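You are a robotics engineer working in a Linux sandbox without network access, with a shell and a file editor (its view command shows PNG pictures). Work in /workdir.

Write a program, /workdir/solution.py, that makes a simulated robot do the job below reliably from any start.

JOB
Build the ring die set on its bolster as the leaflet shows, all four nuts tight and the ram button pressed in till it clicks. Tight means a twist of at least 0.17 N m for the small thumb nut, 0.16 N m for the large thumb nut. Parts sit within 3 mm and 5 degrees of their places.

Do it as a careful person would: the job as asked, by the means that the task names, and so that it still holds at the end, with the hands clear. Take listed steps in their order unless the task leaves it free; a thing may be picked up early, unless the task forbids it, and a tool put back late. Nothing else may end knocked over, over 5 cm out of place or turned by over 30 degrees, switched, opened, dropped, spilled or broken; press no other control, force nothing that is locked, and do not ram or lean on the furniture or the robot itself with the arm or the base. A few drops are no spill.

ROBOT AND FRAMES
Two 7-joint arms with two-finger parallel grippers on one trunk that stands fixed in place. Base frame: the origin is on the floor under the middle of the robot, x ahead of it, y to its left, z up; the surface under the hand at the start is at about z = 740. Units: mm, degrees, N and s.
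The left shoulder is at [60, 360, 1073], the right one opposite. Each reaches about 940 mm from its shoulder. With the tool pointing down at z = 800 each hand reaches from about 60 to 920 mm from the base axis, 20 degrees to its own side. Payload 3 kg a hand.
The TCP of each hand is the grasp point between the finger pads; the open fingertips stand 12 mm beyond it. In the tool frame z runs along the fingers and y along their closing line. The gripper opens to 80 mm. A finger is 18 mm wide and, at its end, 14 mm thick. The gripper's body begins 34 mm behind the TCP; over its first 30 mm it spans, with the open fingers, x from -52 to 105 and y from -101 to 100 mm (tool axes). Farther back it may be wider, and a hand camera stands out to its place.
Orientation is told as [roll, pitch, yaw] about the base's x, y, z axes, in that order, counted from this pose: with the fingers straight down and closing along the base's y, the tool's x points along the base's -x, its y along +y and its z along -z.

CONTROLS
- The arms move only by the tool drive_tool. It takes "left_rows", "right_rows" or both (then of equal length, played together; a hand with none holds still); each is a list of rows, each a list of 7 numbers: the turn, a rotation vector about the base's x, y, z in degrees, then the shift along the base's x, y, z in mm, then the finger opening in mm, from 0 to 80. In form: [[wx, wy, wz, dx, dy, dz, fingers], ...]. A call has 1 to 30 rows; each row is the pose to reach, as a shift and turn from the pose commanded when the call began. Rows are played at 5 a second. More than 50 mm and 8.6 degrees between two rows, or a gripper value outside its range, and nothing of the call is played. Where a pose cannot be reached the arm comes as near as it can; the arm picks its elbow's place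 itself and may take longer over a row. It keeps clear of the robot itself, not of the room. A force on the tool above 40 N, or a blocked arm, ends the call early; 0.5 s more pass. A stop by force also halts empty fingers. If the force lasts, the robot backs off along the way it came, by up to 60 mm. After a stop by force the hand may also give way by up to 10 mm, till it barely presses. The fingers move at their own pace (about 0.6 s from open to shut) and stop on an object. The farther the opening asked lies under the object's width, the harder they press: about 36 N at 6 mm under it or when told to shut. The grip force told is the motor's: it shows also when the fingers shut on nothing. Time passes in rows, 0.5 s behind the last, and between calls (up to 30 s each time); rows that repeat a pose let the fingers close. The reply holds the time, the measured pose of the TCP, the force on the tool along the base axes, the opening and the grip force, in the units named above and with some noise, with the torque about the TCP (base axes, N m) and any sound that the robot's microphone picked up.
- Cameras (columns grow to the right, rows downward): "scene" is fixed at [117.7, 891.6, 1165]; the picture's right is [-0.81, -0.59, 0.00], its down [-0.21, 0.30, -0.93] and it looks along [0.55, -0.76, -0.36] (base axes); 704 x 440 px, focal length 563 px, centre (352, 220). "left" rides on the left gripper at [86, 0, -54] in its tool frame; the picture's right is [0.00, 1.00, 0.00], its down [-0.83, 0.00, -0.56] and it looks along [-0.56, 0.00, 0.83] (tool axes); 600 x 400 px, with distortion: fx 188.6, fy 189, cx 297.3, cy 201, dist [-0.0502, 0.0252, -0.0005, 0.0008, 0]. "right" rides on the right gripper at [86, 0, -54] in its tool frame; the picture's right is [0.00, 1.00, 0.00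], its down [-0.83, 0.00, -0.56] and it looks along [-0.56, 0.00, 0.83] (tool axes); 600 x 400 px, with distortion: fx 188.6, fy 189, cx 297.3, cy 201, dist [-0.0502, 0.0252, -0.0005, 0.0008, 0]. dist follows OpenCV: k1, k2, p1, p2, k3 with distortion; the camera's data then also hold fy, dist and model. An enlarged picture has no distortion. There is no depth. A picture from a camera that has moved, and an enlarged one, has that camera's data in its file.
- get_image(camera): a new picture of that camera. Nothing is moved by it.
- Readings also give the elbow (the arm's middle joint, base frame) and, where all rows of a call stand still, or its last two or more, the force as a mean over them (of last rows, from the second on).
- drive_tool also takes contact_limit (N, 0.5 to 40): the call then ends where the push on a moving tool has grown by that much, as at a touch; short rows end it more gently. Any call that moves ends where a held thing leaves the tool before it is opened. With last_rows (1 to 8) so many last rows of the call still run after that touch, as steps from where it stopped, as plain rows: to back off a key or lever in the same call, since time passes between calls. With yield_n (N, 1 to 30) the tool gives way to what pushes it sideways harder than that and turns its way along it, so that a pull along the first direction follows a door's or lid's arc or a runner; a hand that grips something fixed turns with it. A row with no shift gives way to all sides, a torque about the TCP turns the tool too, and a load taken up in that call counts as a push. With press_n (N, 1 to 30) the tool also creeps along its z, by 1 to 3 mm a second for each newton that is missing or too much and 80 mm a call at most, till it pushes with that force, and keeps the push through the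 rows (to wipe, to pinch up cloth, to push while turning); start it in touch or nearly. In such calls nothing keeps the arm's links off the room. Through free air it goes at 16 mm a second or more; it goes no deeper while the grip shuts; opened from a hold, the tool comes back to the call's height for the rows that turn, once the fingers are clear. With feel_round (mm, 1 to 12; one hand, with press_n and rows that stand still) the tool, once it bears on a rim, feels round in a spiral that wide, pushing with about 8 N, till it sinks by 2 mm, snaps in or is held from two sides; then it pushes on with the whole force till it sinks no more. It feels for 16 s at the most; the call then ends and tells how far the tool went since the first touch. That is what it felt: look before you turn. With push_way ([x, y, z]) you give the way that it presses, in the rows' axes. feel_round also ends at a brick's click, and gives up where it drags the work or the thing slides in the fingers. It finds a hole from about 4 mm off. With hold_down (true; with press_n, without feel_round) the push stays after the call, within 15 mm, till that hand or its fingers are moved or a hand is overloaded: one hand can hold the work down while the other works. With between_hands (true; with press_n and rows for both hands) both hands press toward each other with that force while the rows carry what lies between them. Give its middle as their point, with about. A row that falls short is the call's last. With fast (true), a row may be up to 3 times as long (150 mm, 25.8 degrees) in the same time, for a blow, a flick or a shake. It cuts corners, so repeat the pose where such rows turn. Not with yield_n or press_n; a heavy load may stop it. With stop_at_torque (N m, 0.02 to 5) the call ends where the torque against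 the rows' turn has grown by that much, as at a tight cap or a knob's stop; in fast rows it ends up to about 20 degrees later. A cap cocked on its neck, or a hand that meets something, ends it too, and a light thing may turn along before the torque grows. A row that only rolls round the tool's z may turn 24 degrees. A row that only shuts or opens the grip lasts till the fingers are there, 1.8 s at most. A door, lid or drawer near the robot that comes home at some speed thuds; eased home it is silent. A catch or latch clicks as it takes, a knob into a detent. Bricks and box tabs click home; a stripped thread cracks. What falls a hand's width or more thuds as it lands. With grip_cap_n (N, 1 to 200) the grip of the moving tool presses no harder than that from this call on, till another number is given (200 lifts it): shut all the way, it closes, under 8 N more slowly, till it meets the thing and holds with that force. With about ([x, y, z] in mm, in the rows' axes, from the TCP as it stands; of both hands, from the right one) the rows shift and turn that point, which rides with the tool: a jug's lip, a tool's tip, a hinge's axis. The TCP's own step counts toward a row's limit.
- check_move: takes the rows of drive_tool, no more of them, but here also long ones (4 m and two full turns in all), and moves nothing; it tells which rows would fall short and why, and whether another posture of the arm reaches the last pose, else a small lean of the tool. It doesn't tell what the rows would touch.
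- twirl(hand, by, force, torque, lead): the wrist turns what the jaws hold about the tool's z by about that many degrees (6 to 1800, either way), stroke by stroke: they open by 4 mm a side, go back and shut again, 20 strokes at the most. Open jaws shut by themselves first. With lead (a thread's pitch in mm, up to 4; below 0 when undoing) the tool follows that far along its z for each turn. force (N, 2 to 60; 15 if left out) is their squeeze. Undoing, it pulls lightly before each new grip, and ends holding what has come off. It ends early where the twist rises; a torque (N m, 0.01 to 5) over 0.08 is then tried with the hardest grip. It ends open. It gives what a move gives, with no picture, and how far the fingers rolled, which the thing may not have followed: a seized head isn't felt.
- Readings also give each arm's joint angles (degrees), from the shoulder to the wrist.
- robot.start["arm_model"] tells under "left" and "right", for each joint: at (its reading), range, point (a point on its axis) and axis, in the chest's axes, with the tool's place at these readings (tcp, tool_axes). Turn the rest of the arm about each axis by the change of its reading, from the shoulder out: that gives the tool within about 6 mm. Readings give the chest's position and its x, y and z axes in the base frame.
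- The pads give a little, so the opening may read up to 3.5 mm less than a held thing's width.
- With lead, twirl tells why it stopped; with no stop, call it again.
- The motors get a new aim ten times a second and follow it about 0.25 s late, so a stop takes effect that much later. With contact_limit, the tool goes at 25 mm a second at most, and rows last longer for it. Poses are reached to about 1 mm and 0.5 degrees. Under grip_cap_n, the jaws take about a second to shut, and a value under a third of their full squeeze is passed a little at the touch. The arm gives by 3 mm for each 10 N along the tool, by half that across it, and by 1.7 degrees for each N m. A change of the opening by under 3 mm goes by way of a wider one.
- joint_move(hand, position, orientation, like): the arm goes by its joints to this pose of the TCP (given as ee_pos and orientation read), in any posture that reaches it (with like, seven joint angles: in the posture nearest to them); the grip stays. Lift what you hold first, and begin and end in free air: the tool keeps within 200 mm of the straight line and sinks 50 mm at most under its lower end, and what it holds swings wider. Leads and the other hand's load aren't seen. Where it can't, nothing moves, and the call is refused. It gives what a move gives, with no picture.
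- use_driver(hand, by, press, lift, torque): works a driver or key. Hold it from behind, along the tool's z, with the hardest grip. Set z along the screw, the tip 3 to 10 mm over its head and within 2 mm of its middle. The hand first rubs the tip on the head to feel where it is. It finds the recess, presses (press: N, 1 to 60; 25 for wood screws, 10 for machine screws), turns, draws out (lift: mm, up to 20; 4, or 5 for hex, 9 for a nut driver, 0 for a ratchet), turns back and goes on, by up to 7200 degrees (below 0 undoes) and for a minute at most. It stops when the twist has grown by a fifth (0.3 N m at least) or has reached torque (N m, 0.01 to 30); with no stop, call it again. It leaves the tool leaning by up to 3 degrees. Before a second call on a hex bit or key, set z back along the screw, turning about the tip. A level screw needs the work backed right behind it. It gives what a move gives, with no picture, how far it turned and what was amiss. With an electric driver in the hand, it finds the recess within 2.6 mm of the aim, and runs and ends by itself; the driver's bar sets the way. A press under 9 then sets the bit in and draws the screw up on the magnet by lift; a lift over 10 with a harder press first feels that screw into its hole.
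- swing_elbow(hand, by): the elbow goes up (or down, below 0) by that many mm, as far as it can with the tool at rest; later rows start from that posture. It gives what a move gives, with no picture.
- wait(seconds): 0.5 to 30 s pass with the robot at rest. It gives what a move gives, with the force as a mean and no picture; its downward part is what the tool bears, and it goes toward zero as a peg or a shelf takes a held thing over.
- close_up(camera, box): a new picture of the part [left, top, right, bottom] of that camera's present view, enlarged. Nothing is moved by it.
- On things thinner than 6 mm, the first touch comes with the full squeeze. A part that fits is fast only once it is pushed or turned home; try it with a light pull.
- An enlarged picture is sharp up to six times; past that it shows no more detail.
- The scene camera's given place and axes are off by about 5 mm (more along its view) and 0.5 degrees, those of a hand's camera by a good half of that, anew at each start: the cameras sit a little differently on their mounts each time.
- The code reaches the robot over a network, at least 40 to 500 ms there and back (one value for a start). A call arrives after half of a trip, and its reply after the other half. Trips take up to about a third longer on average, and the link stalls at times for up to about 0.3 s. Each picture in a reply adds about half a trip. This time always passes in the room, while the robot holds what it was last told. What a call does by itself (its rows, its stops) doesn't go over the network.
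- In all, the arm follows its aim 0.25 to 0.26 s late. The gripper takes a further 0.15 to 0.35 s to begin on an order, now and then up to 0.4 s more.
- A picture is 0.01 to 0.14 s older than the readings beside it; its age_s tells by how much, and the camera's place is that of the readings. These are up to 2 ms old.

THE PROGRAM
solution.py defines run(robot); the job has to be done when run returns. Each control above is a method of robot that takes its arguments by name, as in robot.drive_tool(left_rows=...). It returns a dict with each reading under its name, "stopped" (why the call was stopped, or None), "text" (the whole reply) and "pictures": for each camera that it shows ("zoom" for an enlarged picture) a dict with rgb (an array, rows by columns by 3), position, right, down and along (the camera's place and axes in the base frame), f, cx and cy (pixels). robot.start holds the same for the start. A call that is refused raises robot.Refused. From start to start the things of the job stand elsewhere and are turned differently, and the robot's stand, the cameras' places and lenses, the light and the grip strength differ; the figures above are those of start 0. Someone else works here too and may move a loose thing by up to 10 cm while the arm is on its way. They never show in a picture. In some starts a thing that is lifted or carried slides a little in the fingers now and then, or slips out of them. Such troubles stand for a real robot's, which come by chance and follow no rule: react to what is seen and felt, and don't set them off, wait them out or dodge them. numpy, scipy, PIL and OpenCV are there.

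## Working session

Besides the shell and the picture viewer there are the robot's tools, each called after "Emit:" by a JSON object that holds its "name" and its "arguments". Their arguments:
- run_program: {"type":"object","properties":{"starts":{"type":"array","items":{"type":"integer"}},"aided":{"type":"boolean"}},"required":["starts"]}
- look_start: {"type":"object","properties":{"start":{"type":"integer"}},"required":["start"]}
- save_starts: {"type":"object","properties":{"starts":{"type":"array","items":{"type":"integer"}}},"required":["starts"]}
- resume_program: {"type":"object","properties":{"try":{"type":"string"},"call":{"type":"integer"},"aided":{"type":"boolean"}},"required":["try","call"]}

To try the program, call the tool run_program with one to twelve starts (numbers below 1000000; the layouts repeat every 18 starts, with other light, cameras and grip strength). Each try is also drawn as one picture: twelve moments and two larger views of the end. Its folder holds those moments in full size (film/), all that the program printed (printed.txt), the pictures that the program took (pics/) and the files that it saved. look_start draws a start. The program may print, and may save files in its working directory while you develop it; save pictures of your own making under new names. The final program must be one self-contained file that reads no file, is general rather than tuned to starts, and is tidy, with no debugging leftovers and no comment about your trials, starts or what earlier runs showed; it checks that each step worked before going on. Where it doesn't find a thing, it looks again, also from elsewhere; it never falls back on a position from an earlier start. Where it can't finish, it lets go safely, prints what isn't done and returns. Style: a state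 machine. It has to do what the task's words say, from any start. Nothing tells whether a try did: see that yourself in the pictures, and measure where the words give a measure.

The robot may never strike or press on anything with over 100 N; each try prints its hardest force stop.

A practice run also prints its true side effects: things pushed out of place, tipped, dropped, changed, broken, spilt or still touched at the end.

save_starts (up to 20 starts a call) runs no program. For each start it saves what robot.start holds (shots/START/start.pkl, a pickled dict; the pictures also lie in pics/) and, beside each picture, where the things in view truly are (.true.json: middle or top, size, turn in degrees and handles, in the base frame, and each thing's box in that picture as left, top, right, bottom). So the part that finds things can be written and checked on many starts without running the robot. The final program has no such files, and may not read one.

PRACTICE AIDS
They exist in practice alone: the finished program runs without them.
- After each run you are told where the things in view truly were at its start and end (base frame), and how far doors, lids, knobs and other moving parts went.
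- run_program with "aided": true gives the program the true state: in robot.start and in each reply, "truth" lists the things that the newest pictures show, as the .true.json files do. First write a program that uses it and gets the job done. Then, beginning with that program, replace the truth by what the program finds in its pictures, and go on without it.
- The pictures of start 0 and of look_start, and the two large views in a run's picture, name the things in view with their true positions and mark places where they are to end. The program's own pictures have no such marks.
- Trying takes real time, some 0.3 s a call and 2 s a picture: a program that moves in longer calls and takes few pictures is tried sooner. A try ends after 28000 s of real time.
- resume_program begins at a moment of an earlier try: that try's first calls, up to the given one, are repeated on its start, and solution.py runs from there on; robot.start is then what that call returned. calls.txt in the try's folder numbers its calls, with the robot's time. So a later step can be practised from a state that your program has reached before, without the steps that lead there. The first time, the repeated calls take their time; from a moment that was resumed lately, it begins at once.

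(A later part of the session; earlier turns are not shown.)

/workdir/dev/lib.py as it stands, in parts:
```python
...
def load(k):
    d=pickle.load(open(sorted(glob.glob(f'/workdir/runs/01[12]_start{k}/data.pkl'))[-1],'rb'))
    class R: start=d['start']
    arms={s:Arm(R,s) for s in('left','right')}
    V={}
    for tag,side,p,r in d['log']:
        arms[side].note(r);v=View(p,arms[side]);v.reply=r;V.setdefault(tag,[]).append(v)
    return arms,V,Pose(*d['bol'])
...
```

```bash
cd /workdir/runs; for k in 180 181 183 186; do echo "--- $k"; awk '/== small/{f=1} /== die spring/{f=0} f' 019_start$k/log.txt | awk '/^strokes/{printf "%s:%s ", $2,$4; next} /^(not tight|TIGHT|arc|lowered|felt|RETAKE|placed|STUCK|gripped|CHECK)/{print ""; printf "%s ", substr($0,1,150)} END{print ""}'; done | sed 's/0\.\([0-9]\)/.\1/g' | cut -c1-330
```

```text
--- 180

gripped 23.8 23.64 F [-.04 -.16 -.11] miss [-.08 .05 -.50] 
lowered stopped in row 9 (le off [.49 .10 6.1] level 52.1 F [-.20 -.40 .50] 
arc -192.8 -166.8 from 52.1 51.74:-.05 51.38:0 51.02:.03 5.66:-.01 5.29:-.04 49.93:-.01 49.57:.02 49.21:.01 48.85:-.03 48.49:-.02 48.13:.01 47.77:-.02 47.41:.02 47.04:-.03 46.68:.02 46.32:.01 45.96:.06 45.6:.12 
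not tight [.21 .10 .15 .13 .09 .05 .03 .08 .13 .20 .15 .18 .22] [1.1 -.90 .90] 45.24:.22 
not tight [.19 .14 .13 .12 .13 .08 .13 .03 -.06 .01 .11 .08 .10] [2.9 1.0 .20] 44.88:.05 
not tight [.21 .23 .23 .05 .08 .21 .12 .14 .01 .14 .08 .01 .10] [-.70 1.2 -.40] 44.52:.13 
not tight [.18 .22 .18 .18 .17 .24 .10 .13 .18 .13 .02 .13 .03] [-2.3 2.6 5.0] 44.16:.07 
not tight [.16 .32 .03 .33 .00 .12 .12 .16 .21 .14 .11 .11 .10 .11 .06] [-.50 1.6 3.7] 43.79:.01 
not tight [.37 .15 .20 .32 .19 .30 .14 .23 .20 .24 .21 .26 .14 .11 .27 .17 .18 .13] [-.10 3.1 -2.8] 43.43:-.07 
TIGHT [.26 .03 .20 .27 .00 .33 .27] [.08 -.20 .07] 
placed .69 [.06 .10 -.32] set() 
gripped 23.7 23.64 F [.01 .09 -.06] miss [1.3 2.4 1.1] 
lowered stopped in row 6 (ri off [1.2 1.5 15.4] level 61.4 F [-.60 -1.2 -.40] 
felt stopped in row 3 (right hand): it sank and bears again, or is held from two sides; the commanded pose is now the measured one off [.01 .26 5.9] 
lowered stopped in row 3 (ri off [.01 .26 5.9] level 51.9 F [-.30 -.40 .80] 
arc -13 13 from 51.9 51.54:-.01 51.18:.01 5.81:.01 5.45:.05 5.09:.01 49.73:-.01 49.37:-.03 49.01:-.03 48.65:.01 48.29:-.02 47.93:0 47.56:-.06 47.2:-.03 46.84:-.05 46.48:.04 46.12:.02 45.76:-.04 45.4:-.03 
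not tight [.24 .25 .21 .22 .17 .29 .10 .18 .25 .22 .26 .15 .20 .23 .33 .21] [.17 .47 .82] 45.04:.15 
not tight [.12 .18 .19 .16 .12 .08 -.04 .04 .01 .18 .13 .21 .33 .18] [-.14 -.02 .70] 44.68:.03 
not tight [.08 .00 .09 .17 .17 .03 .10 -.05 .01 .09 .12 .13 .28 .20] [-.05 .21 .13] 44.31:.15 
not tight [.16 .13 .17 .18 .18 .13 .14 .11 -.06 -.01 .08 .17 .23] [1.2 1.5 2.8] 43.95:.04 
not tight [.11 .11 .20 .20 .07 .11 .05 .00 .04 .03 .07 .11 .16] [-1.3 .50 -2.8] 43.59:.09 
not tight [.27 .06 .17 .22 .16 .18 .11 .16 .06 -.09 -.02 .07 .10 .18] [.00 .10 -.40] 43.23:.03 
not tight [.22 .19 .22 .17 .16 .21 .09 .01 .03 .03 .02 -.01 .01] [.40 .10 1.6] 42.87:.16 
not tight [.34 .09 .24 .20 .15 .20 .17 .16 .05 .08 .02 -.01 .02 .10] [.40 .30 -.50] 42.51:.15 
not tight [.28 .24 .14 .15 .18 .17 .15 .24 .08 .16 .13 .14 .04 .00] [-1.6 -1.7 1.2] 42.15:-.03 
not tight [.25 .26 .13 .17 .24 .17 .13 .21 .15 .15 .07 .03 -.02 -.01] [-.90 1.9 .90] 41.79:-.02 
not tight [.23 .20 .28 .09 .21 .26 .14 .13 .14 .17 .06 .07 .13 .08 -.06] [.10 .30 -.40] 41.43:-.05 
not tight [.24 .34 .21 .25 .17 .16 .15 .11 .22 .19 .12 .08 .10 .03] [-.70 2.2 2.9] 41.06:-.01 
TIGHT [.25 .11 .29 .27] [-.24 .02 -.29] 
placed .7 [-.07 .01 -.17] set() 
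--- 181

gripped 24.2 23.64 F [.08 .04 .06] miss [1.2 1.4 -.40] 
lowered stopped in row 5 (ri off [.54 .17 14.0] level 60 F [.10 1.0 .00] 
felt stopped in row 3 (right hand): it sank and bears again, or is held from two sides; the commanded pose is now the measured one off [-.17 -.17 5. 
lowered stopped in row 3 (ri off [-.13 -.17 5.9] level 51.89 F [-.40 .20 .00] 
arc -13 13 from 51.89 51.53:.02 51.17:-.02 5.81:.01 5.45:-.03 5.09:0 49.73:0 49.36:.02 49:.01 48.64:.05 48.28:.02 47.92:-.03 47.56:0 47.2:-.02 46.84:.02 46.48:-.01 46.11:-.03 45.75:-.03 45.39:.06 
not tight [.05 .01 -.03 .03 .07 .14 .10 .10 .10 .11 .20 .17 .21] [.40 -3.2 3.4] 45.03:.02 
not tight [.15 .09 .09 .16 .07 .07 .03 .07 -.01 .01 .10 .17 .15] [1.3 .70 1.3] 44.67:.06 
not tight [.14 .12 .11 .06 .07 .03 .11 .03 .06 -.01 .02 .08 .11] [-.60 -3.7 1.6] 44.31:.03 
not tight [.07 .22 .12 .18 .10 .02 .12 -.06 -.02 .03 .08 .08 .11] [1.9 -.60 -.40] 43.95:.09 
not tight [.22 .17 .13 .16 .10 .15 .06 .03 .09 .03 .01 .02 .05] [.50 -4.5 .70] 43.59:-.04 
not tight [.19 .12 .16 .12 .12 .09 .10 .12 .07 .03 .00 -.06 .06] [-2.4 .20 -.60] 43.23:.09 
not tight [.18 .18 .15 .13 .10 .13 .12 .13 .05 .05 .02 -.06 .03] [1.8 -3.0 2.4] 42.86:.03 
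not tight [.16 .14 .11 .14 .13 .14 .05 .07 .12 .12 .06 .03 -.05] [1.4 -1.3 .40] 42.5:-.01 
not tight [.17 .16 .11 .11 .18 .14 .12 .08 .12 .11 -.02 .03 .06] [-1.6 -.90 .00] 42.14:-.04 
not tight [.25 .13 .15 .15 .04 .16 .10 .10 .08 .09 .06 .07 .07] [.90 .30 -.20] 41.78:-.08 
not tight [.15 .18 .15 .19 .15 .09 .17 .11 .10 .03 .09 .10 .09] [-.30 -2.7 3.2] 41.42:-.07 
not tight [.32 .17 .13 .21 .23 .23 .09 .11 .12 .13 .18 .10 .05 .00] [.50 .90 -1.0] 41.06:-.02 
not tight [.21 .19 .24 .19 .14 .11 .08 .13 .16 .13 .17 .06 .11] [3.9 -.20 2.6] 4.7:-.03 
not tight [.26 .08 .11 .28 .16 .18 .22 .21 .12 .22 .06 .16 .16 .08 .11] [.90 -3.3 -3.7] 
placed .76 [-.09 -.22 -.35] set() 
RETAKE 45.65 
gripped 23.9 23.64 F [.02 .47 .21] miss [-.19 .09 -.76] 
lowered None off [-.25 -.10 -1.1] level 45.65 F [1.8 1.6 -1.0] 
arc -12.97 13.03 from 45.65 45.29:-.03 
not tight [.17 .22 .21 .19 .28 .21 .26 .09 .20 .14 .09 .06 .02 .18 .13] [1.5 1.2 -.80] 44.93:.01 
not tight [.08 .13 .13 .28 .13 .19 .12 .17 .17 .12 .19 .13 .13 .15] [.80 1.8 -2.6] 44.57:-.04 
not tight [.02 .15 .18 .17 .20 .17 .23 .25 .17 .13 .17 .17 .08] [-.80 -4.2 -.10] 44.21:0 
not tight [.02 .07 .11 .14 .19 .21 .17 .23 .20 .15 .14 .17 .03] [-2.1 -3.6 1.7] 43.85:-.03 
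not tight [-.10 .04 .05 .17 .13 .18 .25 .24 .18 .16 .19 .14 .18] [1.5 .80 -.90] 43.49:.03 
not tight [.02 -.06 -.07 .03 .13 .17 .30 .12 .20 .24 .14 .15 .17 .15] [.50 -3.3 .40] 43.12:.04 
not tight [-.04 -.02 -.01 .15 .10 .25 .24 .29 .18 .21 .14 .09 .20 .17] [-.20 -4.1 -.20] 42.76:-.02 
not tight [.07 .03 -.05 -.05 .10 .15 .23 .23 .21 .19 .16 .15 .18] [.50 -3.7 -1.0] 42.4:-.02 
not tight [.07 .04 -.02 .00 .05 .14 .25 .31 .15 .24 .24 .22 .24 .19] [1.2 -4.0 .20] 42.04:-.06 
not tight [.00 .03 .03 .02 .07 .13 .14 .16 .22 .24 .17 .23 .23] [1.2 .70 -.40] 41.68:-.02 
not tight [.03 .05 -.03 -.04 -.01 .09 .05 .18 .29 .13 .20 .22 .20 .16] [.60 -3.6 -.20] 41.32:.04 
not tight [.08 .00 .06 .02 .05 .07 .16 .14 .13 .25 .28 .20 .22 .27 .10] [.30 -.31 3.1] 4.96:.02 
not tight [.04 .00 .03 .03 -.06 .07 .15 .13 .18 .22 .20 .17 .21] [-.10 -5.8 -.60] 
placed .72 [-.08 -.10 -.59] set() 
RETAKE 45.41 
gripped 23.7 23.64 F [-.08 -.42 .34] miss [-.10 -.13 .18] 
lowered None off [-.24 -.18 -.41] level 45.41 F [-2.8 -2.5 4.9] 
arc -12.96 13.04 from 45.41 45.05:-.03 
not tight [.01 .09 .03 .12 .00 .03 .06 .19 .25 .21 .16 .18 .14] [-1.6 -4.9 2.2] 44.69:-.01 
not tight [.05 .09 .04 .04 .04 .01 .04 .12 .21 .18 .24 .24 .22] [.80 .70 -.10] 44.33:.01 
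not tight [.15 .02 .09 .05 -.01 -.11 -.02 .09 .16 .18 .23 .22 .18] [-.20 .50 -.60] 43.97:0 
not tight [.15 .07 .00 .06 -.03 -.03 .00 .02 .13 .14 .21 .21 .11] [-1.8 -1.6 .30] 43.61:.1 
not tight [.05 -.01 .13 .12 .05 -.01 .06 .13 .13 .15 .29 .11 .27 .15 .17] [.60 .90 -.30] 43.25:.02 
TIGHT [.10 .07 .01 .01 -.01 .04 -.06 .02 .06 .14 .27 .14 .32 .28] [.04 -.48 .50] 
placed .78 [-.09 -.16 -.31] set() 
gripped 24.2 23.64 F [-.14 .05 -.03] miss [-.14 .78 .70] 
lowered stopped in row 8 (ri off [-.26 .03 5.8] level 51.8 F [-1.3 .60 .20] 
arc -12.9 13.1 from 51.8 51.44:.01 51.08:.01 5.72:.02 5.36:-.01 49.99:.02 49.63:-.05 49.27:-.01 48.91:.03 48.55:-.03 48.19:-.01 47.83:-.01 47.47:.01 47.11:-.06 46.74:-.02 46.38:0 46.02:-.02 45.66:-.02 45.3:.03 
not tight [.14 -.01 .04 -.02 .01 -.04 .10 .10 .18 .05 .23 .21 .17] [-2.1 -5.7 .90] 44.94:.04 
not tight [.15 .11 .09 .08 .07 .09 -.05 .06 .06 .03 .10 .12 .18] [1.3 -3.0 -.20] 44.58:.02 
not tight [.11 .09 .09 .07 .01 .05 .06 .04 .01 -.04 .01 .10 .13] [-1.6 -4.8 2.9] 44.22:.1 
not tight [.04 .10 .14 .03 .03 .16 .07 .08 .02 -.07 .06 .05 .16] [2.0 -3.0 .10] 43.86:.06 
not tight [.12 .11 .16 .05 .10 .10 .08 .08 .05 .03 .04 .04 .03] [-1.5 -4.6 -.50] 43.49:.13 
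not tight [.15 .16 .20 .08 .13 .06 .04 .00 .00 -.04 .03 .00 .02] [.30 -2.9 1.5] 43.13:.08 
not tight [.10 .17 .05 .06 .16 .05 .12 .03 .09 .00 .01 .02 .02] [-.70 -2.4 -.60] 42.77:.06 
not tight [.14 .08 .13 .04 .13 .01 .05 .10 .05 -.05 .07 .04 -.06] [2.8 -.80 -.40] 42.41:.07 
not tight [.11 .15 .09 .13 .13 .18 .04 .08 .07 -.02 -.06 .03 -.07] [1.1 -4.0 .40] 42.05:.05 
not tight [.11 .13 .15 .13 .09 .20 .02 -.02 .11 .10 .04 -.08 -.01] [-.30 -2.5 1.1] 41.69:-.05 
not tight [.09 .25 .27 .14 .18 .09 .10 .11 .16 .07 .01 .01 .10 .04] [1.1 -4.3 5.9] 41.33:-.02 
not tight [.16 .25 .15 .09 .12 .13 .11 .15 .04 .06 .17 .04 .10] [.00 -2.4 -2.9] 4.97:-.08 
not tight [.24 .17 .21 .14 .17 .06 .16 .18 .07 .15 .09 .12 .09] [-.30 -.40 3.8] 
placed .72 [-.05 -.01 -.35] set() 
RETAKE 45.65 
gripped 24.2 23.64 F [-.56 -2.5 .56] miss [-.14 -.26 -.25] 
lowered stopped in row 1 (ri off [-.22 -.27 -.61] level 45.65 F [-1.6 -2.7 -.10] 
arc -13 13 from 45.65 45.29:-.04 
not tight [.15 .32 .19 .23 .10 .09 .23 .16 .12 .05 .10 .15 .12 .06] [.40 -3.6 .10] 44.92:-.02 
not tight [.17 .16 .23 .18 .24 .22 .19 .23 .13 .16 .13 .08 .09] [1.2 -3.2 -.70] 44.56:-.07 
not tight [.14 .21 .20 .24 .17 .22 .13 .16 .19 .15 .10 .09 .12] [2.2 -4.0 .20] 44.2:-.06 
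not tight [.14 .14 .25 .24 .15 .20 .16 .16 .11 .19 .15 .14 .09] [2.6 -5.6 -.40] 43.84:.02 
not tight [.05 .10 .13 .19 .32 .20 .23 .20 .14 .17 .14 .16 .11 .15] [1.7 -3.9 .40] 43.48:-.05 
not tight [.05 .12 .07 .11 .25 .21 .21 .21 .11 .10 .10 .18 .09] [1.3 -4.0 1.5] 43.12:.03 
not tight [.02 -.02 .12 .13 .20 .28 .12 .28 .15 .19 .22 .16 .13 .15 .10] [1.5 -4.5 1.6] 42.76:.05 
TIGHT [.08 -.04 .12 .10 .19 .19 .21 .27 .26] [.21 -3.5 .93] 
placed .71 [-.05 .02 -.45] set() 
--- 183

gripped 23.4 23.64 F [-.03 -.02 -.07] miss [-.51 -.72 .40] 
lowered stopped in row 5 (ri off [.49 -.10 14.0] level 6.04 F [-.30 -.60 -.20] 
felt stopped in row 3 (right hand): it sank and bears again, or is held from two sides; the commanded pose is now the measured one off [.14 -.14 6.0 
lowered stopped in row 3 (ri off [.04 -.11 6.0] level 51.95 F [.40 -1.0 -.10] 
arc -12.5 12.5 from 51.95 51.6:-.02 51.26:-.04 5.91:.06 5.56:.01 5.21:.05 49.87:.03 49.52:-.05 49.17:-.03 48.83:-.02 48.48:.02 48.13:-.01 47.78:-.04 47.44:-.02 47.09:-.01 46.74:.05 46.39:.03 46.05:-.04 45.7:0 
not tight [.11 .13 .23 .17 .24 .22 .31 .08 .25 .21 .24 .15 .23] [3.8 1.7 .60] 45.35:.02 
not tight [.27 .01 .27 -.02 .36 .12 .13 .06 .08 .24 .01 .11 .17 .29 .00 .19] [.40 -.50 -1.0] 45.01:.12 
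not tight [.21 .38 .15 .32 .25 .23 .06 .19 .17 .04 .24 .10 .14 .01] [-4.5 1.3 1.2] 44.66:.08 
TIGHT [.47 .33] [-.27 -.59 .62] 
placed .72 [-.07 .13 -.24] set() 
gripped 23.3 23.64 F [.09 -.10 .23] miss [.40 .11 -.60] 
lowered stopped in row 8 (ri off [-.33 .13 5.9] level 51.9 F [-.40 -.20 -.40] 
arc 167.6 192.6 from 51.9 51.55:-.04 51.21:-.01 5.86:-.02 5.51:-.03 5.16:-.03 49.82:.03 49.47:-.02 49.12:-.02 48.77:-.02 48.43:-.02 48.08:-.03 47.73:0 47.39:.02 47.04:.02 46.69:.01 46.34:.02 46:-.01 45.65:-.02 
not tight [.07 .07 .17 .17 .09 .05 .11 .16 .34 .14 .25 .27 .06 .30 .12] [.06 -.29 .65] 45.3:.13 
not tight [.25 .27 .05 .20 .24 .17 .13 .24 .15 .19 .14 .07 .15] [-1.0 1.2 -3.5] 44.96:.03 
not tight [.11 .27 .04 .17 .19 .22 .19 .21 .22 .16 .16 .13 .23] [1.5 -2.6 .40] 44.61:.14 
not tight [.24 .41 .10 .29 .05 .24 .36 -.06 .27 .17 .27 .06 .16 .19 .11 .17 .19] [.50 -5.6 -.50] 44.26:.13 
not tight [.42 .19 .32 .16 .43 .10 .27 .02 .33 .06 .27 .07 .18 .26 .09 .26 -.02 .16 .22 .20] [-.20 -5.4 1.7] 43.91:.15 
TIGHT [.35 .20 .43 .14 .54 .32] [.09 .41 .37] 
placed .69 [.05 -.07 -.14] set() 
--- 186

gripped 23.8 23.64 F [.02 .21 -.05] miss [1.4 .03 -.00] 
lowered stopped in row 8 (le off [.14 -.19 6.0] level 52 F [-.90 .00 .70] 
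arc -193.2 -167.2 from 52 51.64:.03 51.28:-.02 5.92:-.01 5.56:-.01 5.19:-.03 49.83:0 49.47:-.05 49.11:.01 48.75:0 48.39:-.04 48.03:.04 47.67:-.02 47.31:-.01 46.94:.02 46.58:0 46.22:-.01 45.86:-.01 45.5:.11 
not tight [.10 .17 .12 .21 .05 .09 .17 .02 -.03 .09 .13 .15 .16] [-2.1 -1.8 .90] 45.14:.12 
not tight [.16 .25 .20 .10 .12 .08 .10 .07 .04 .03 .10 .05 .14] [.80 -1.2 -7.3] 44.78:.09 
not tight [.30 .09 .20 .16 .19 .13 .24 .13 -.01 .03 .13 .15 -.01 .04] [-.10 -.30 2.4] 44.42:-.06 
not tight [.27 .12 .24 .18 .21 .16 .21 .21 .18 .13 .04 .20 -.01 -.06] [.60 -1.2 1.8] 44.06:.01 
not tight [.29 .18 .36 .15 .29 .13 .26 .17 .20 .26 .20 .23 .13 .22 .09 .13 .16 .12] [.60 -4.5 1.9] 43.69:0 
TIGHT [.20 .33 .26] [3.0 -3.0 -.12] 
placed .66 [.12 -.15 .04] set() 
gripped 23.8 23.64 F [-.20 .03 -.19] miss [-.64 .31 -1.1] 
lowered stopped in row 7 (le off [.53 -.18 6.0] level 52 F [-3.0 -1.2 .60] 
arc -193.1 -167.1 from 52 51.64:0 51.28:.01 5.92:-.02 5.55:0 5.19:.01 49.83:.02 49.47:0 49.11:.01 48.75:.02 48.39:0 48.03:-.01 47.67:.04 47.3:-.03 46.94:-.01 46.58:-.01 46.22:0 45.86:.03 45.5:.06 
not tight [.13 .17 .10 .09 .06 .12 .16 .14 .20 .18 .14 .18 .29 .22] [.94 -2.6 1.8] 45.14:.06 
not tight [.10 .15 .18 .11 .16 .11 .06 .05 .01 .06 .15 .19 .22] [.00 -2.9 .00] 44.78:.06 
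not tight [.13 .24 .24 .08 .14 .16 .08 .07 -.02 -.10 .16 .16 .24] [4.9 -3.8 -4.5] 44.42:.13 
not tight [.14 .17 .17 .17 .17 .14 .06 .06 -.04 .08 .00 .06 .13] [2.1 -1.6 4.4] 44.05:-.02 
not tight [.21 .13 .19 .24 .21 .21 .06 -.01 .07 .07 -.01 .16 .04] [1.9 -7.2 -.40] 43.69:.11 
not tight [.23 .27 .17 .16 .11 .14 .18 .06 .12 .01 .06 .12 .11 .03] [1.0 -1.8 -.90] 43.33:.05 
not tight [.20 .19 .15 .11 .18 .10 .24 .07 .14 .05 .08 -.01 .01] [-.50 -3.2 2.9] 42.97:.03 
not tight [.33 .23 .21 .17 .14 .14 .24 .15 .16 .07 .13 -.03 -.03 -.05] [2.3 -3.0 1.0] 42.61:-.1 
not tight [.11 .23 .23 .28 .10 .21 .17 .16 .16 .09 .02 .03 .12 -.01] [-.10 -5.9 -.20] 42.25:0 
not tight [.33 .13 .36 .22 .28 .24 .18 .25 .20 .15 .15 .19 .11 .08 .12 .14] [1.3 -1.4 1.3] 41.89:-.08 
not tight [.25 .38 .09 .32 .12 .23 .19 .19 .12 .28 .01 .15 .07 .09 .15 .22] [1.0 -3.9 .10] 41.53:-.04 
TIGHT [.30 .04 .31 .28] [2.3 -5.5 .01] 
placed .66 [.01 .02 .35] set() 
```

```bash
cd /workdir/runs; ls -la --time-style=full-iso 019_start180 019_start185 019_start197| cut -c24-; for k in 180 181 183 185 186 191 193 197; do stat -c "%y %n" 019_start$k/log.txt; ls 019_start$k/pics | wc -l; done; nproc; head -3 019_start180/calls.txt | cut -c1-300
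```

```text
nt     4096 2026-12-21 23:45:18.752976821 +0000 .
nt     4096 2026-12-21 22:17:53.865027807 +0000 ..
nt    24855 1970-01-01 00:00:00.000000000 +0000 calls.txt
nt     4096 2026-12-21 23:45:18.256976825 +0000 film
nt  1629766 1970-01-01 00:00:00.000000000 +0000 film.png
nt 26528835 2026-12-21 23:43:18.292977992 +0000 kept.pkl
nt    36462 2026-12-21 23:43:18.252977992 +0000 log.txt
nt    12288 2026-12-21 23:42:23.446029306 +0000 pics
nt      261 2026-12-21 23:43:18.252977992 +0000 printed.txt
nt    84006 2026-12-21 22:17:50.013021128 +0000 solution.py



nt    4096 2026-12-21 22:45:36.437011645 +0000 .
nt    4096 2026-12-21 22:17:53.865027807 +0000 ..
nt    5288 1970-01-01 00:00:00.000000000 +0000 calls.txt
nt    4096 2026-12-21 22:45:36.325011646 +0000 film
nt 1624434 1970-01-01 00:00:00.000000000 +0000 film.png
nt 6274742 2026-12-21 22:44:51.189012085 +0000 kept.pkl
nt    8011 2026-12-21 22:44:51.181012085 +0000 log.txt
nt    4096 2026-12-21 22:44:33.739288962 +0000 pics
nt     316 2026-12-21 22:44:51.181012085 +0000 printed.txt
nt   84006 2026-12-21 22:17:16.231165728 +0000 solution.py



nt    4096 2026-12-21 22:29:03.505021297 +0000 .
nt    4096 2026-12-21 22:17:53.865027807 +0000 ..
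nt    3517 1970-01-01 00:00:00.000000000 +0000 calls.txt
nt    4096 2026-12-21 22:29:03.421021298 +0000 film
nt 1750979 1970-01-01 00:00:00.000000000 +0000 film.png
nt 4056807 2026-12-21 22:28:41.033021516 +0000 kept.pkl
nt   12235 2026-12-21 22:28:41.029021516 +0000 log.txt
nt    4096 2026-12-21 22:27:46.643972186 +0000 pics
nt     340 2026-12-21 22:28:41.029021516 +0000 printed.txt
nt   84006 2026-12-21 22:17:15.770999023 +0000 solution.py
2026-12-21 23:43:18.252977992 +0000 019_start180/log.txt
280
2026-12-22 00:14:50.208959600 +0000 019_start181/log.txt
290
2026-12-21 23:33:37.416983638 +0000 019_start183/log.txt
312
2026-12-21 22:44:51.181012085 +0000 019_start185/log.txt
146
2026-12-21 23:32:57.236984029 +0000 019_start186/log.txt
284
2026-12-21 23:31:28.308984893 +0000 019_start191/log.txt
290
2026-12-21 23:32:44.820984150 +0000 019_start193/log.txt
374
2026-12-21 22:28:41.029021516 +0000 019_start197/log.txt
98
2
1 3.1 s drive_tool
2 5.9 s drive_tool
3 6.4 s close_up
```

```bash
cd /workdir/runs; grep -v "^KEYS" 019_start185/log.txt | cut -c1-230 | head -70; echo; grep -v "^KEYS" 019_start197/log.txt | cut -c1-230 | awk '/^unconf/{n++; if(n>4) next} {print}'
```

```text
bolster [615.2 -14.8 740.0] leaflet [812.7 -39.1 746.7] 0.96 found 20 0.52
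== core rod [804.5 -343.2] tilt 0 t 103.4
hover right direct True cost 2.19 yaw -0 lean 0 score 0.69 [0.17 -0.69 -0.00] room [25.0 25.0]
gripped 9.4 10 F [-0.16 -0.38 0.10] miss [-0.55 -0.23 0.60]
in hand 0.69 [-0.05 0.18 -0.01]
carried 8.7 yaw 50.13 room [24.3 13.7]
in hand 0.32 [0.01 0.02 0.14]
lowered stopped in row 4 (ri off [0.10 0.59 14.5] level 27.5 F [-0.20 0.60 -0.40]
felt None off [1.6 2.5 12.6] F [-0.17 -0.25 7.1]
lowered stopped in row 3 (ri off [2.2 2.0 12.3] level 25.3 F [1.0 -0.30 0.40]
felt None off [1.2 4.8 11.1] F [-0.28 -0.62 7.2]
lowered stopped in row 3 (ri off [1.3 5.5 11.2] level 24.2 F [1.2 -0.90 0.50]
felt None off [0.73 9.0 10.8] F [1.0 -1.3 7.3]
lowered stopped in row 3 (ri off [1.5 9.0 11.1] level 24.11 F [1.1 0.00 1.7]
felt None off [0.66 11.3 10.6] F [1.4 -1.3 7.3]
STUCK
carried 9 yaw 50.13 room [24.3 13.7]
in hand 0.17 [0.01 -0.09 0.44]
lowered stopped in row 4 (ri off [0.28 1.7 17.6] level 30.6 F [-0.50 0.20 0.10]
felt None off [-0.92 1.5 17.0] F [0.43 0.71 7.2]
lowered stopped in row 4 (ri off [0.09 4.5 16.8] level 29.81 F [0.80 -0.70 1.2]
felt None off [1.2 1.9 17.1] F [0.81 0.78 7.3]
lowered stopped in row 4 (ri off [0.78 1.1 17.3] level 30.31 F [-0.30 -0.50 1.6]
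felt None off [-0.14 2.7 17.0] F [0.35 0.62 7.3]
lowered stopped in row 3 (ri off [0.47 2.8 16.9] level 29.9 F [0.70 -1.2 2.6]
felt None off [-0.54 5.5 16.5] F [1.1 0.41 7.4]
STUCK
carried 9 yaw 50.13 room [24.3 13.7]
in hand 0.19 [0.01 -0.06 0.34]
lowered stopped in row 3 (ri off [-0.81 1.2 17.4] level 30.4 F [0.80 1.4 1.4]
felt None off [-1.8 2.1 16.9] F [0.76 0.42 7.3]
lowered stopped in row 4 (ri off [-1.2 2.2 17.2] level 30.2 F [2.1 -0.90 1.9]
felt None off [-2.0 3.3 16.9] F [1.5 0.32 7.3]
lowered stopped in row 3 (ri off [-1.8 2.6 17.0] level 30 F [2.4 -0.10 1.5]
felt stopped in row 3 (right hand): it sank and bears again, or is held from two sides; the commanded pose is now the measured one off [-1.1 5.4 10.8] F [1.4 0.24 6.9]
lowered stopped in row 3 (ri off [0.42 5.8 10.9] level 23.9 F [1.2 0.40 0.70]
felt None off [0.84 9.2 10.6] F [0.63 -0.93 7.3]
STUCK
carried 8.9 yaw 50.13 room [24.3 13.7]
in hand 0.44 [0.02 -0.25 0.79]
slide [-0.02 -0.47 0.79] [-0.43 0.06 -0.00]
SLID [-0.02 -0.47 0.79] 0.06
carried 8.9 yaw 50.13 room [24.7 14.1]
in hand 0.43 [0.01 -0.12 0.17]
slide [-0.04 0.03 0.17] [0.29 0.10 0.01]
lowered stopped in row 5 (ri off [0.59 0.21 9.8] level 22.81 F [-1.3 0.20 0.20]
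felt None off [0.56 3.3 10.1] F [-0.30 -0.30 7.3]
lowered stopped in row 3 (ri off [0.77 3.7 10.2] level 23.22 F [1.1 -0.10 0.20]
felt None off [-0.82 5.4 10.1] F [0.38 -1.1 7.3]
lowered stopped in row 4 (ri off [0.11 6.3 10.1] level 23.12 F [2.0 -0.60 0.20]
felt None off [1.7 7.1 9.8] F [1.2 -1.2 7.2]
lowered stopped in row 3 (ri off [1.2 6.4 9.9] level 22.91 F [0.30 0.00 0.30]
felt None off [1.3 9.0 10.0] F [0.46 -0.90 7.3]
STUCK
carried 8.9 yaw 50.13 room [24.7 14.1]
in hand 0.26 [0.00 -0.13 0.20]
lowered stopped in row 3 (ri off [0.07 0.48 17.0] level 30.01 F [1.1 0.30 -0.40]
felt None off [1.8 -1.1 17.4] F [0.26 0.66 7.2]
lowered stopped in row 3 (ri off [1.5 -2.0 17.2] level 30.21 F [-0.90 0.90 2.3]
felt None off [2.0 -4.9 17.1] F [-0.19 0.69 7.3]
lowered stopped in row 4 (ri off [0.95 -5.7 17.5] level 30.51 F [-1.0 0.20 2.5]
felt None off [-0.81 -4.9 17.3] F [-0.13 0.26 7.3]
lowered stopped in row 3 (ri off [-0.97 -5.0 17.3] level 30.31 F [0.70 0.00 1.8]
felt None off [-2.9 -6.4 17.4] F [0.70 0.25 7.2]
STUCK
carried 9 yaw 50.13 room [24.7 14.1]
in hand 0.19 [0.01 -0.06 -0.07]
lowered stopped in row 3 (ri off [-0.51 1.2 16.7] level 29.72 F [0.40 0.30 0.30]
felt None off [-1.4 2.3 16.1] F [0.78 0.54 7.3]
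lowered stopped in row 4 (ri off [-0.20 2.3 16.1] level 29.12 F [1.6 0.70 1.1]

bolster [665.1 34.9 740.0] leaflet [873.4 52.1 746.3] 0.95 found 20 0.58
== core rod [959.0 -308.5] tilt 0 t 121.2
hover right direct False cost 13.46 yaw 0 lean 45 score 0.62 [-0.16 0.57 -0.00] room [25.0 18.6]
gripped 9.1 10 F [-0.08 -0.24 0.03] miss [-0.01 -0.19 -0.35]
in hand 0.7 [-0.33 0.10 -0.22]
spot [596.2 -320.6 814.5] yaw 0 lean 45 tilt 0 cost 0
put down stopped in row 9 (right hand): the force [-0.86 0.05 0.20] [0.60 -0.10 0.80]
SEARCH [595.3 -320.7] 65 2 ['core rod'] core rod [595.7 -320.6 769.5] 0 0.6
== core rod [595.7 -320.6] tilt 0 t 201.5
hover right direct True cost 0 yaw 120 lean 0 score 0.6 [-0.18 0.50 -0.00] room [25.0 25.0]
gripped 9.2 10 F [-0.01 0.02 0.01] miss [-0.10 0.58 0.80]
in hand 0.68 [-0.02 0.17 -0.16]
carried 9.2 yaw 129.92 room [24.4 13.7]
in hand 0.75 [-0.00 -0.02 1.1]
slide [-0.22 -0.12 1.1] [-0.20 0.43 -0.00]
SLID [-0.22 -0.12 1.1] 0.43
carried 9.2 yaw 129.92 room [25.0 14.4]
in hand 0.77 [-0.06 -0.04 0.03]
slide [0.02 -0.02 0.03] [0.03 -0.15 0.00]
lowered None off [0.37 0.70 -0.84] level 12.16 F [-1.2 -0.40 4.1]
placed 0.77 [0.22 0.23 0.73] set()
== pressure pad [800.8 80.7] tilt 0 t 241.1
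unconfirmed left [800.8 80.7 754.5] yaw -30 lean [0.00 -0.00 0.00] 5 left hand would fall short: row 4, 5 (row 4: the arm would meet the other arm; short by 143.0 mm and 7.0 degrees; no clear posture reaches the last pose from her
unconfirmed left [800.8 80.7 754.5] yaw -37.5 lean [0.00 -0.00 0.00] 5 left hand would fall short: row 4, 5 (row 4: the arm would meet the other arm; short by 143.0 mm and 9.0 degrees; no clear posture reaches the last pose from h
unconfirmed left [800.8 80.7 754.5] yaw -22.5 lean [0.00 -0.00 0.00] 5 left hand would fall short: row 4, 5 (row 4: the arm would meet the other arm; short by 143.0 mm and 5.0 degrees; no clear posture reaches the last pose from h
unconfirmed left [800.8 80.7 754.5] yaw 45 lean [0.00 -0.00 0.00] 5 left hand would fall short: row 4, 5 (row 4: the arm would meet the other arm; short by 143.0 mm and 10.0 degrees; no clear posture reaches the last pose from her
hover left direct False cost 3.99 yaw -37.5 lean 5 score 0.81 [-0.45 -0.10 -0.00] room [25.0 12.6]
gripped 32.8 33.55 F [0.20 0.22 -0.03] miss [-1.2 -0.03 0.46]
in hand 0.82 [-0.06 -0.09 -0.16]
spot [575.4 479.9 755.8] yaw -30 lean 5 tilt 0.2 cost 0.07
SOUND heard: thud
SLIP pressure pad [575.1 480.7 785.4] 45.4
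SEARCH [575.1 480.7] 65 2 ['pressure pad'] pressure pad [568.7 476.9 745.0] 0 0.89
== pressure pad [568.7 476.9] tilt 0 t 292.5
hover left direct True cost 0.02 yaw 82.5 lean 0 score 0.88 [0.17 -0.03 -0.00] room [25.0 25.0]
gripped 33.1 33.55 F [0.08 0.08 0.05] miss [-0.14 -0.22 -0.20]
in hand 0.79 [-0.07 -0.08 0.14]
carried 33.1 yaw 49.92 room [14.8 10.2]
in hand 0.8 [-0.06 -0.04 0.05]
slide [-0.08 -0.03 0.05] [0.09 0.20 -0.00]
lowered None off [-0.11 0.50 0.50] level 48.7 F [1.2 -0.50 -1.6]
placed 0.87 [-0.03 -0.10 0.06] set()
== lower punch [801.5 -24.5] tilt 0 t 331.2
TROUBLE State.SLIDE the lower punch cannot be gripped where it is
END lower punch, clamp strap, small thumb nut, small thumb nut, die spring, die spring, guide bush, guide bush, die plate, ring die, stop collar, stop collar, top plate, large thumb nut, large thumb nut, upper punch, ram button 35
```

```bash
cd /workdir/runs; cat 019_start*/log.txt | grep "^unconf" | sed 's/.*hand would/ /; s/short by [0-9.]* mm and [0-9.]* degrees//; s/row [0-9, ]*//g' | cut -c1-200| sort | uniq -c | sort -rn | head -20; grep "^unconf" 019_start197/log.txt | awk '{print $2,$3,$4,$5,$7,$9,$10,$11}' | awk '{k=$1$2$3; c[k]++; if(c[k]<3) print}'; grep "^unconf" 019_start197/log.txt | tail -2; python3 -c "
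import pickle,numpy as np
s=pickle.load(open('/workdir/shots/0/start.pkl','rb'))
for a in('left','right'):
    m=s['arm_model'][a]
    for k,v in m.items(): print(a,k,np.round(np.array(v),2).tolist())
"
```

```text
    208   fall short: (: the arm would meet the other arm; ; no clear posture reaches the last pose from here)
     24   fall short: (: joint 1 at its end (1 is at the shoulder); ; another posture of the arm reaches the last pose)
      4   fall short: (: joint 1 at its end (1 is at the shoulder); ; no clear posture reaches the last pose from here)
      3   fall short: (: the arm would meet the other arm; ; no clear posture reaches the last pose from here; it does with the tool turned by [4.0, -30.0, 0.0] degrees about the base axes)
      2   fall short: (: joint 1 at its end (1 is at the shoulder); ; no clear posture reaches the last pose from here; it does with the tool turned by [26.0, -15.0, 0.0] degrees about the base axe
      2   fall short: (: joint 1 at its end (1 is at the shoulder); ; no clear posture reaches the last pose from here; it does with the tool turned by [24.0, -18.0, 0.0] degrees about the base axe
      1   fall short: (: the arm would meet the other arm; ; no clear posture reaches the last pose from here; it does with the tool turned by [-14.0, -1.0, -5.0] degrees about the base axes)
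      1   fall short: (: joint 2, 7 at its end (1 is at the shoulder); ; another posture of the arm reaches the last pose)
      1   fall short: (: joint 1 at its end (1 is at the shoulder); ; no clear posture reaches the last pose from here; it does with the tool turned by [9.0, -12.0, 0.0] degrees about the base axes
      1   fall short: (: joint 1 at its end (1 is at the shoulder); ; no clear posture reaches the last pose from here; it does with the tool turned by [29.0, -8.0, 4.0] degrees about the base axes
      1   fall short: (: joint 1 at its end (1 is at the shoulder); ; no clear posture reaches the last pose from here; it does with the tool turned by [29.0, -4.0, 5.0] degrees about the base axes
      1   fall short: (: joint 1 at its end (1 is at the shoulder); ; no clear posture reaches the last pose from here; it does with the tool turned by [28.0, -8.0, 8.0] degrees about the base axes
      1   fall short: (: joint 1 at its end (1 is at the shoulder); ; no clear posture reaches the last pose from here; it does with the tool turned by [28.0, -8.0, 5.0] degrees about the base axes
      1   fall short: (: joint 1 at its end (1 is at the shoulder); ; no clear posture reaches the last pose from here; it does with the tool turned by [28.0, -12.0, 0.0] degrees about the base axe
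      1   fall short: (: joint 1 at its end (1 is at the shoulder); ; no clear posture reaches the last pose from here; it does with the tool turned by [27.0, -12.0, 5.0] degrees about the base axe
      1   fall short: (: joint 1 at its end (1 is at the shoulder); ; no clear posture reaches the last pose from here; it does with the tool turned by [27.0, -12.0, 4.0] degrees about the base axe
      1   fall short: (: joint 1 at its end (1 is at the shoulder); ; no clear posture reaches the last pose from here; it does with the tool turned by [26.0, -15.0, 4.0] degrees about the base axe
      1   fall short: (: joint 1 at its end (1 is at the shoulder); ; no clear posture reaches the last pose from here; it does with the tool turned by [26.0, -15.0, 4.0] degrees about the base a
      1   fall short: (: joint 1 at its end (1 is at the shoulder); ; no clear posture reaches the last pose from here; it does with the tool turned by [25.0, -15.0, 5.0] degrees about the base axe
      1   fall short: (: joint 1 at its end (1 is at the shoulder); ; no clear posture reaches the last pose from here; it does with the tool turned by [23.0, -18.0, 6.0] degrees about the base a
left [800.8 80.7 754.5] -30 [0.00 -0.00 0.00]
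left [800.8 80.7 754.5] -37.5 [0.00 -0.00 0.00]
right [801.5 -24.5 787.4] 22.5 [3.8 -9.2 0.00]
right [801.5 -24.5 787.4] 30 [5.0 -8.7 0.00]
unconfirmed right [801.5 -24.5 787.9] yaw 187.5 lean [2.0 -14.9 0.00] 8 right hand would fall short: row 7, 8 (row 7: joint 1 at its end (1 is at the shoulder); short by 59.0 mm and 229.0 degrees; no clear posture reaches the last pose from here; it does with the tool turned by [23.0, -18.0, 6.0] degrees about the base a
unconfirmed right [801.5 -24.5 787.4] yaw 60 lean [8.7 -5.0 0.00] 5 right hand would fall short: row 4, 5 (row 4: joint 1 at its end (1 is at the shoulder); short by 34.0 mm and 3.0 degrees; no clear posture reaches the last pose from here; it does with the tool turned by [26.0, -15.0, 0.0] degrees about the base axe
left at [9.82, -12.02, 6.1, 128.86, 1.42, 63.11, 15.13]
left range [[-164.0, 164.0], [-99.0, 99.0], [-164.0, 164.0], [6.0, 174.0], [-164.0, 164.0], [-33.0, 179.0], [-209.0, 119.0]]
left point [[60.0, 360.0, 0.0], [60.0, 360.0, 0.0], [-4.9, 371.2, 309.1], [72.7, 348.9, 326.2], [438.7, 247.7, 226.0], [438.7, 247.7, 226.0], [523.7, 224.7, 119.0]]
left axis [[0.0, 0.0, -1.0], [0.17, 0.99, 0.0], [0.21, -0.04, -0.98], [0.27, 0.96, 0.02], [-0.86, 0.23, 0.45], [0.26, 0.97, 0.0], [0.0, 0.0, 1.0]]Traceback (most recent call last):
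    return bound(*args, **kwds)
numpy._core._exceptions._UFuncOutputCastingError: Cannot cast ufunc 'multiply' output from dtype('float64') to dtype('bool') with casting rule 'same_kind'

During handling of the above exception, another exception occurred:

Traceback (most recent call last):
  File "<string>", line 6, in <module>
    for k,v in m.items(): print(a,k,np.round(np.array(v),2).tolist())
                                    ~~~~~~~~^^^^^^^^^^^^^^^
numpy._core._exceptions._UFuncOutputCastingError: Cannot cast ufunc 'multiply' output from dtype('float64') to dtype('bool') with casting rule 'same_kind'
```

```bash
cd /workdir/runs; grep -v "^KEYS" 019_start193/log.txt | awk '/^unconf/{k=$2$3$4; c[k]++; if(c[k]>1) next} /^strokes/{next} {print}' | awk '/== die spring/{f=1} f' | grep -v "^in hand\|^slide \|^carried\|^gripped" | cut -c1-250 | head -90
```

```text
== die spring [767.5 8.2] tilt 0 t 1154.3
hover left direct True cost 3.71 yaw -7.5 lean 0 score 0.74 [-0.28 0.48 -0.00] room [12.5 18.9]
lowered None off [-0.08 0.16 0.20] level 69.7 F [1.3 -0.60 -1.3]
placed 0.69 [0.04 0.37 0.56] set()
== die spring [861.0 -159.2] tilt 0 t 1186.3
hover right direct False cost 2.25 yaw 0 lean 15 score 0.81 [-0.07 0.25 -0.00] room [25.0 25.0]
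spot [520.9 -58.8 783.6] yaw 0 lean 15 tilt 0.1 cost 0
SLIP die spring [521.2 -58.9 808.8] 68.8
SEARCH [521.2 -58.9] 65 2 ['die spring'] die spring [485.1 -61.0 754.0] 90 0.5
== die spring [464.1 -62.1] tilt 90 t 1223.9
unconfirmed left [463.6 -62.1 755.9] yaw 3.07 lean [1.1 -20.0 0.00] 5 left hand would fall short: row 4, 5 (row 4: the arm would meet the other arm; short by 103.0 mm and 4.0 degrees; no clear posture reaches the last pose from here; it does with the
hover right direct False cost 8.43 yaw 183.07 lean 20 score 0.76 [-1.1 -0.36 -0.00] room [25.0 22.4]
spot [502.1 -58.8 784.5] yaw 180 lean 60 tilt 10 cost 0.04
put down stopped in row 9 (right hand): the force [0.22 0.33 -0.73] [-0.40 0.20 0.10]
SEARCH [500.9 -58.6] 65 2 ['die spring'] die spring [495.9 -58.7 761.0] 0 0.58
== die spring [495.9 -58.7] tilt 0 t 1265
hover right direct True cost 0 yaw 60 lean 0 score 0.77 [0.46 0.46 -0.00] room [25.0 25.0]
lowered None off [0.59 0.01 0.20] level 69 F [0.10 -0.90 -0.30]
placed 0.6 [0.02 0.00 1.8] set()
== guide bush [610.6 218.1] tilt 0 t 1296
hover left direct True cost 0 yaw 0 lean 0 score 0.7 [-0.41 0.39 -0.00] room [25.0 23.9]
lowered None off [0.28 -0.28 -0.90] level 90.8 F [-0.70 2.0 -1.4]
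placed 0.63 [-0.04 0.01 -0.58] set()
== guide bush [572.0 -251.4] tilt 0 t 1330.4
hover right direct True cost 2.2 yaw 0 lean 0 score 0.67 [0.14 -0.42 0.00] room [25.0 25.0]
lowered None off [-0.14 0.15 0.80] level 92 F [3.1 0.70 -1.2]
placed 0.67 [-0.06 0.06 0.69] set()
== die plate [781.3 414.5] tilt 0 t 1368.3
hover left direct True cost 0.16 yaw 15.57 lean 0 score 0.79 [-0.09 -0.13 0.00] room [25.0 25.0]
SLID [0.21 0.06 3.0] 0.9
lowered None off [0.24 -0.14 -0.34] level 66.66 F [-1.2 0.40 1.4]
placed 0.83 [0.19 0.04 0.03] set()
== ring die [480.7 -191.8] tilt 0 t 1408.1
hover left direct True cost 0 yaw -90 lean 0 score 0.54 [0.26 0.34 -0.00] room [25.0 25.0]
lowered stopped in row 11 (l off [0.33 -0.08 0.00] level 67 F [-0.30 0.60 -0.20]
placed 0.61 [0.02 -0.14 0.23] set()
== stop collar [841.3 27.8] tilt 0 t 1442.9
hover right direct False cost 13.82 yaw 7.5 lean 30 score 0.81 [-0.42 0.15 -0.00] room [25.0 13.5]
spot [539.8 -119.1 776.6] yaw 15 lean 30 tilt 0.1 cost 0.07
put down stopped in row 9 (right hand): the force [-0.70 0.28 0.27] [0.40 -1.0 0.40]
SEARCH [540.0 -118.5] 65 2 ['stop collar'] stop collar [539.7 -118.6 757.5] 0 0.59
== stop collar [638.1 -0.11] tilt 0 t 1493.2
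hover left direct True cost 0 yaw 0 lean 0 score 0.73 [-0.37 0.08 -0.00] room [15.6 24.8]
lowered None off [0.16 -0.02 -0.50] level 78.2 F [-1.4 1.3 4.9]
placed 0.63 [0.04 0.12 -0.16] set()
== stop collar [539.7 -118.6] tilt 0 t 1533.2
hover left direct True cost 0.03 yaw 22.5 lean 0 score 0.79 [0.54 -0.05 -0.00] room [25.0 25.0]
lowered None off [0.65 0.02 0.00] level 78.7 F [-2.1 1.2 5.5]
placed 0.62 [0.12 -0.17 -0.32] set()
== top plate [567.8 522.9] tilt 0 t 1566.6
hover left direct True cost 1.06 yaw -81.43 lean 0 score 0.88 [-0.51 0.21 -0.00] room [25.0 25.0]
lowered None off [0.31 0.07 -0.10] level 113.5 F [-1.2 0.60 0.70]
placed 0.86 [0.14 -0.08 0.04] set()
== large thumb nut [699.0 318.8] tilt 0 t 1603
hover left direct True cost 0 yaw -90 lean 0 score 0.59 [0.26 0.50 0.00] room [25.0 25.0]
lowered stopped in row 7 (le off [-0.32 0.43 8.1] level 131.7 F [0.20 0.70 -0.20]
arc -157.1 -22.1 from 131.7
TIGHT [0.38 0.41] [2.0 1.8 0.16]
placed 0.64 [-0.08 -0.03 0.34] set()
== large thumb nut [760.0 527.9] tilt 0 t 1742.8
hover left direct True cost 0.04 yaw -30 lean 0 score 0.7 [-0.77 0.29 0.00] room [25.0 25.0]
lowered stopped in row 6 (le off [0.38 0.36 17.2] level 140.8 F [-1.0 0.10 -0.40]
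felt stopped in row 3 (left hand): it sank and bears again, or is held from two sides; the commanded pose is now the measured one off [-0.01 0.23 8.2] F [0.00 0.12 5.9]
lowered stopped in row 3 (le off [0.01 0.28 8.2] level 131.8 F [1.0 -0.80 0.70]
arc -96.7 38.3 from 131.8
TIGHT [0.18 0.15 0.20 0.16 0.15 0.10 0.01 0.03 0.22 0.21 0.22 0.25 0.29 0.27] [-0.98 2.7 1.6]
placed 0.65 [-0.03 -0.05 0.32] set()
== upper punch [696.2 -208.9] tilt 0 t 1891.6
hover right direct False cost 0 yaw -0 lean 0 score 0.7 [0.75 -0.01 -0.00] room [25.0 25.0]
spot [580.9 -238.8 791.2] yaw 0 lean 0 tilt 0.1 cost 0
put down stopped in row 9 (right hand): the force [0.72 -0.17 -0.31] [-0.30 0.20 -0.60]
SEARCH [581.5 -239.0] 65 2 ['upper punch']
SEARCH [581.5 -239.0] 200 3 ['upper punch'] upper punch [580.6 -238.7 775.3] 0 0.59
SEARCH [580.6 -238.7] 65 2 ['upper punch'] upper punch [580.6 -238.6 775.3] 0 0.47
== upper punch [580.6 -238.6] tilt 0 t 1968.9
unconfirmed left [580.6 -238.6 791.0] yaw -0 lean [0.00 -0.00 0.00] 6 left hand would fall short: row 5, 6 (row 5: the arm would meet the other arm; short by 100.0 mm and 0.0 degrees; no clear posture reaches the last pose from here)
hover right direct False cost 0 yaw -60 lean 0 score 0.62 [0.00 -1.3 -0.00] room [25.0 25.0]
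spot [560.8 -238.9 791.4] yaw -60 lean 0 tilt 0.2 cost 0
put down stopped in row 9 (right hand): the force [0.12 0.31 -0.23] [-0.40 -0.20 -0.50]
SEARCH [560.8 -238.6] 65 2 ['upper punch']
unconfirmed right [678.7 -238.8 970.8] yaw 180 lean [0.00 15.0 -0.00] 9 right hand would fall short: row 7, 8, 9 (row 7: joint 2, 7 at its end (1 is at the shoulder); short by 4.0 mm and 58.0 degrees; another posture of the arm reaches the last pose)
SEARCH [560.8 -238.6] 200 3 ['upper punch'] upper punch [560.1 -237.7 775.3] 0 0.55
SEARCH [560.1 -237.7] 65 2 ['upper punch'] upper punch [560.4 -237.9 775.3] 0 0.51
== upper punch [560.4 -237.9] tilt 0 t 2054.7
hover left direct True cost 0 yaw -0 lean 0 score 0.67 [-0.22 0.04 -0.00] room [25.0 25.0]
lowered None off [0.40 -0.49 -0.20] level 86.4 F [-1.6 -0.20 4.4]
placed 0.68 [-0.02 -0.12 0.21] set()
== ram button [794.1 -278.8] tilt 0 t 2095.2
hover right direct False cost 8.85 yaw 1.16 lean 0 score 0.78 [-0.24 0.10 0.00] room [2.6 25.0]
spot [581.2 -238.8 763.1] yaw -0 lean 0 tilt 0.1 cost 0.01
```

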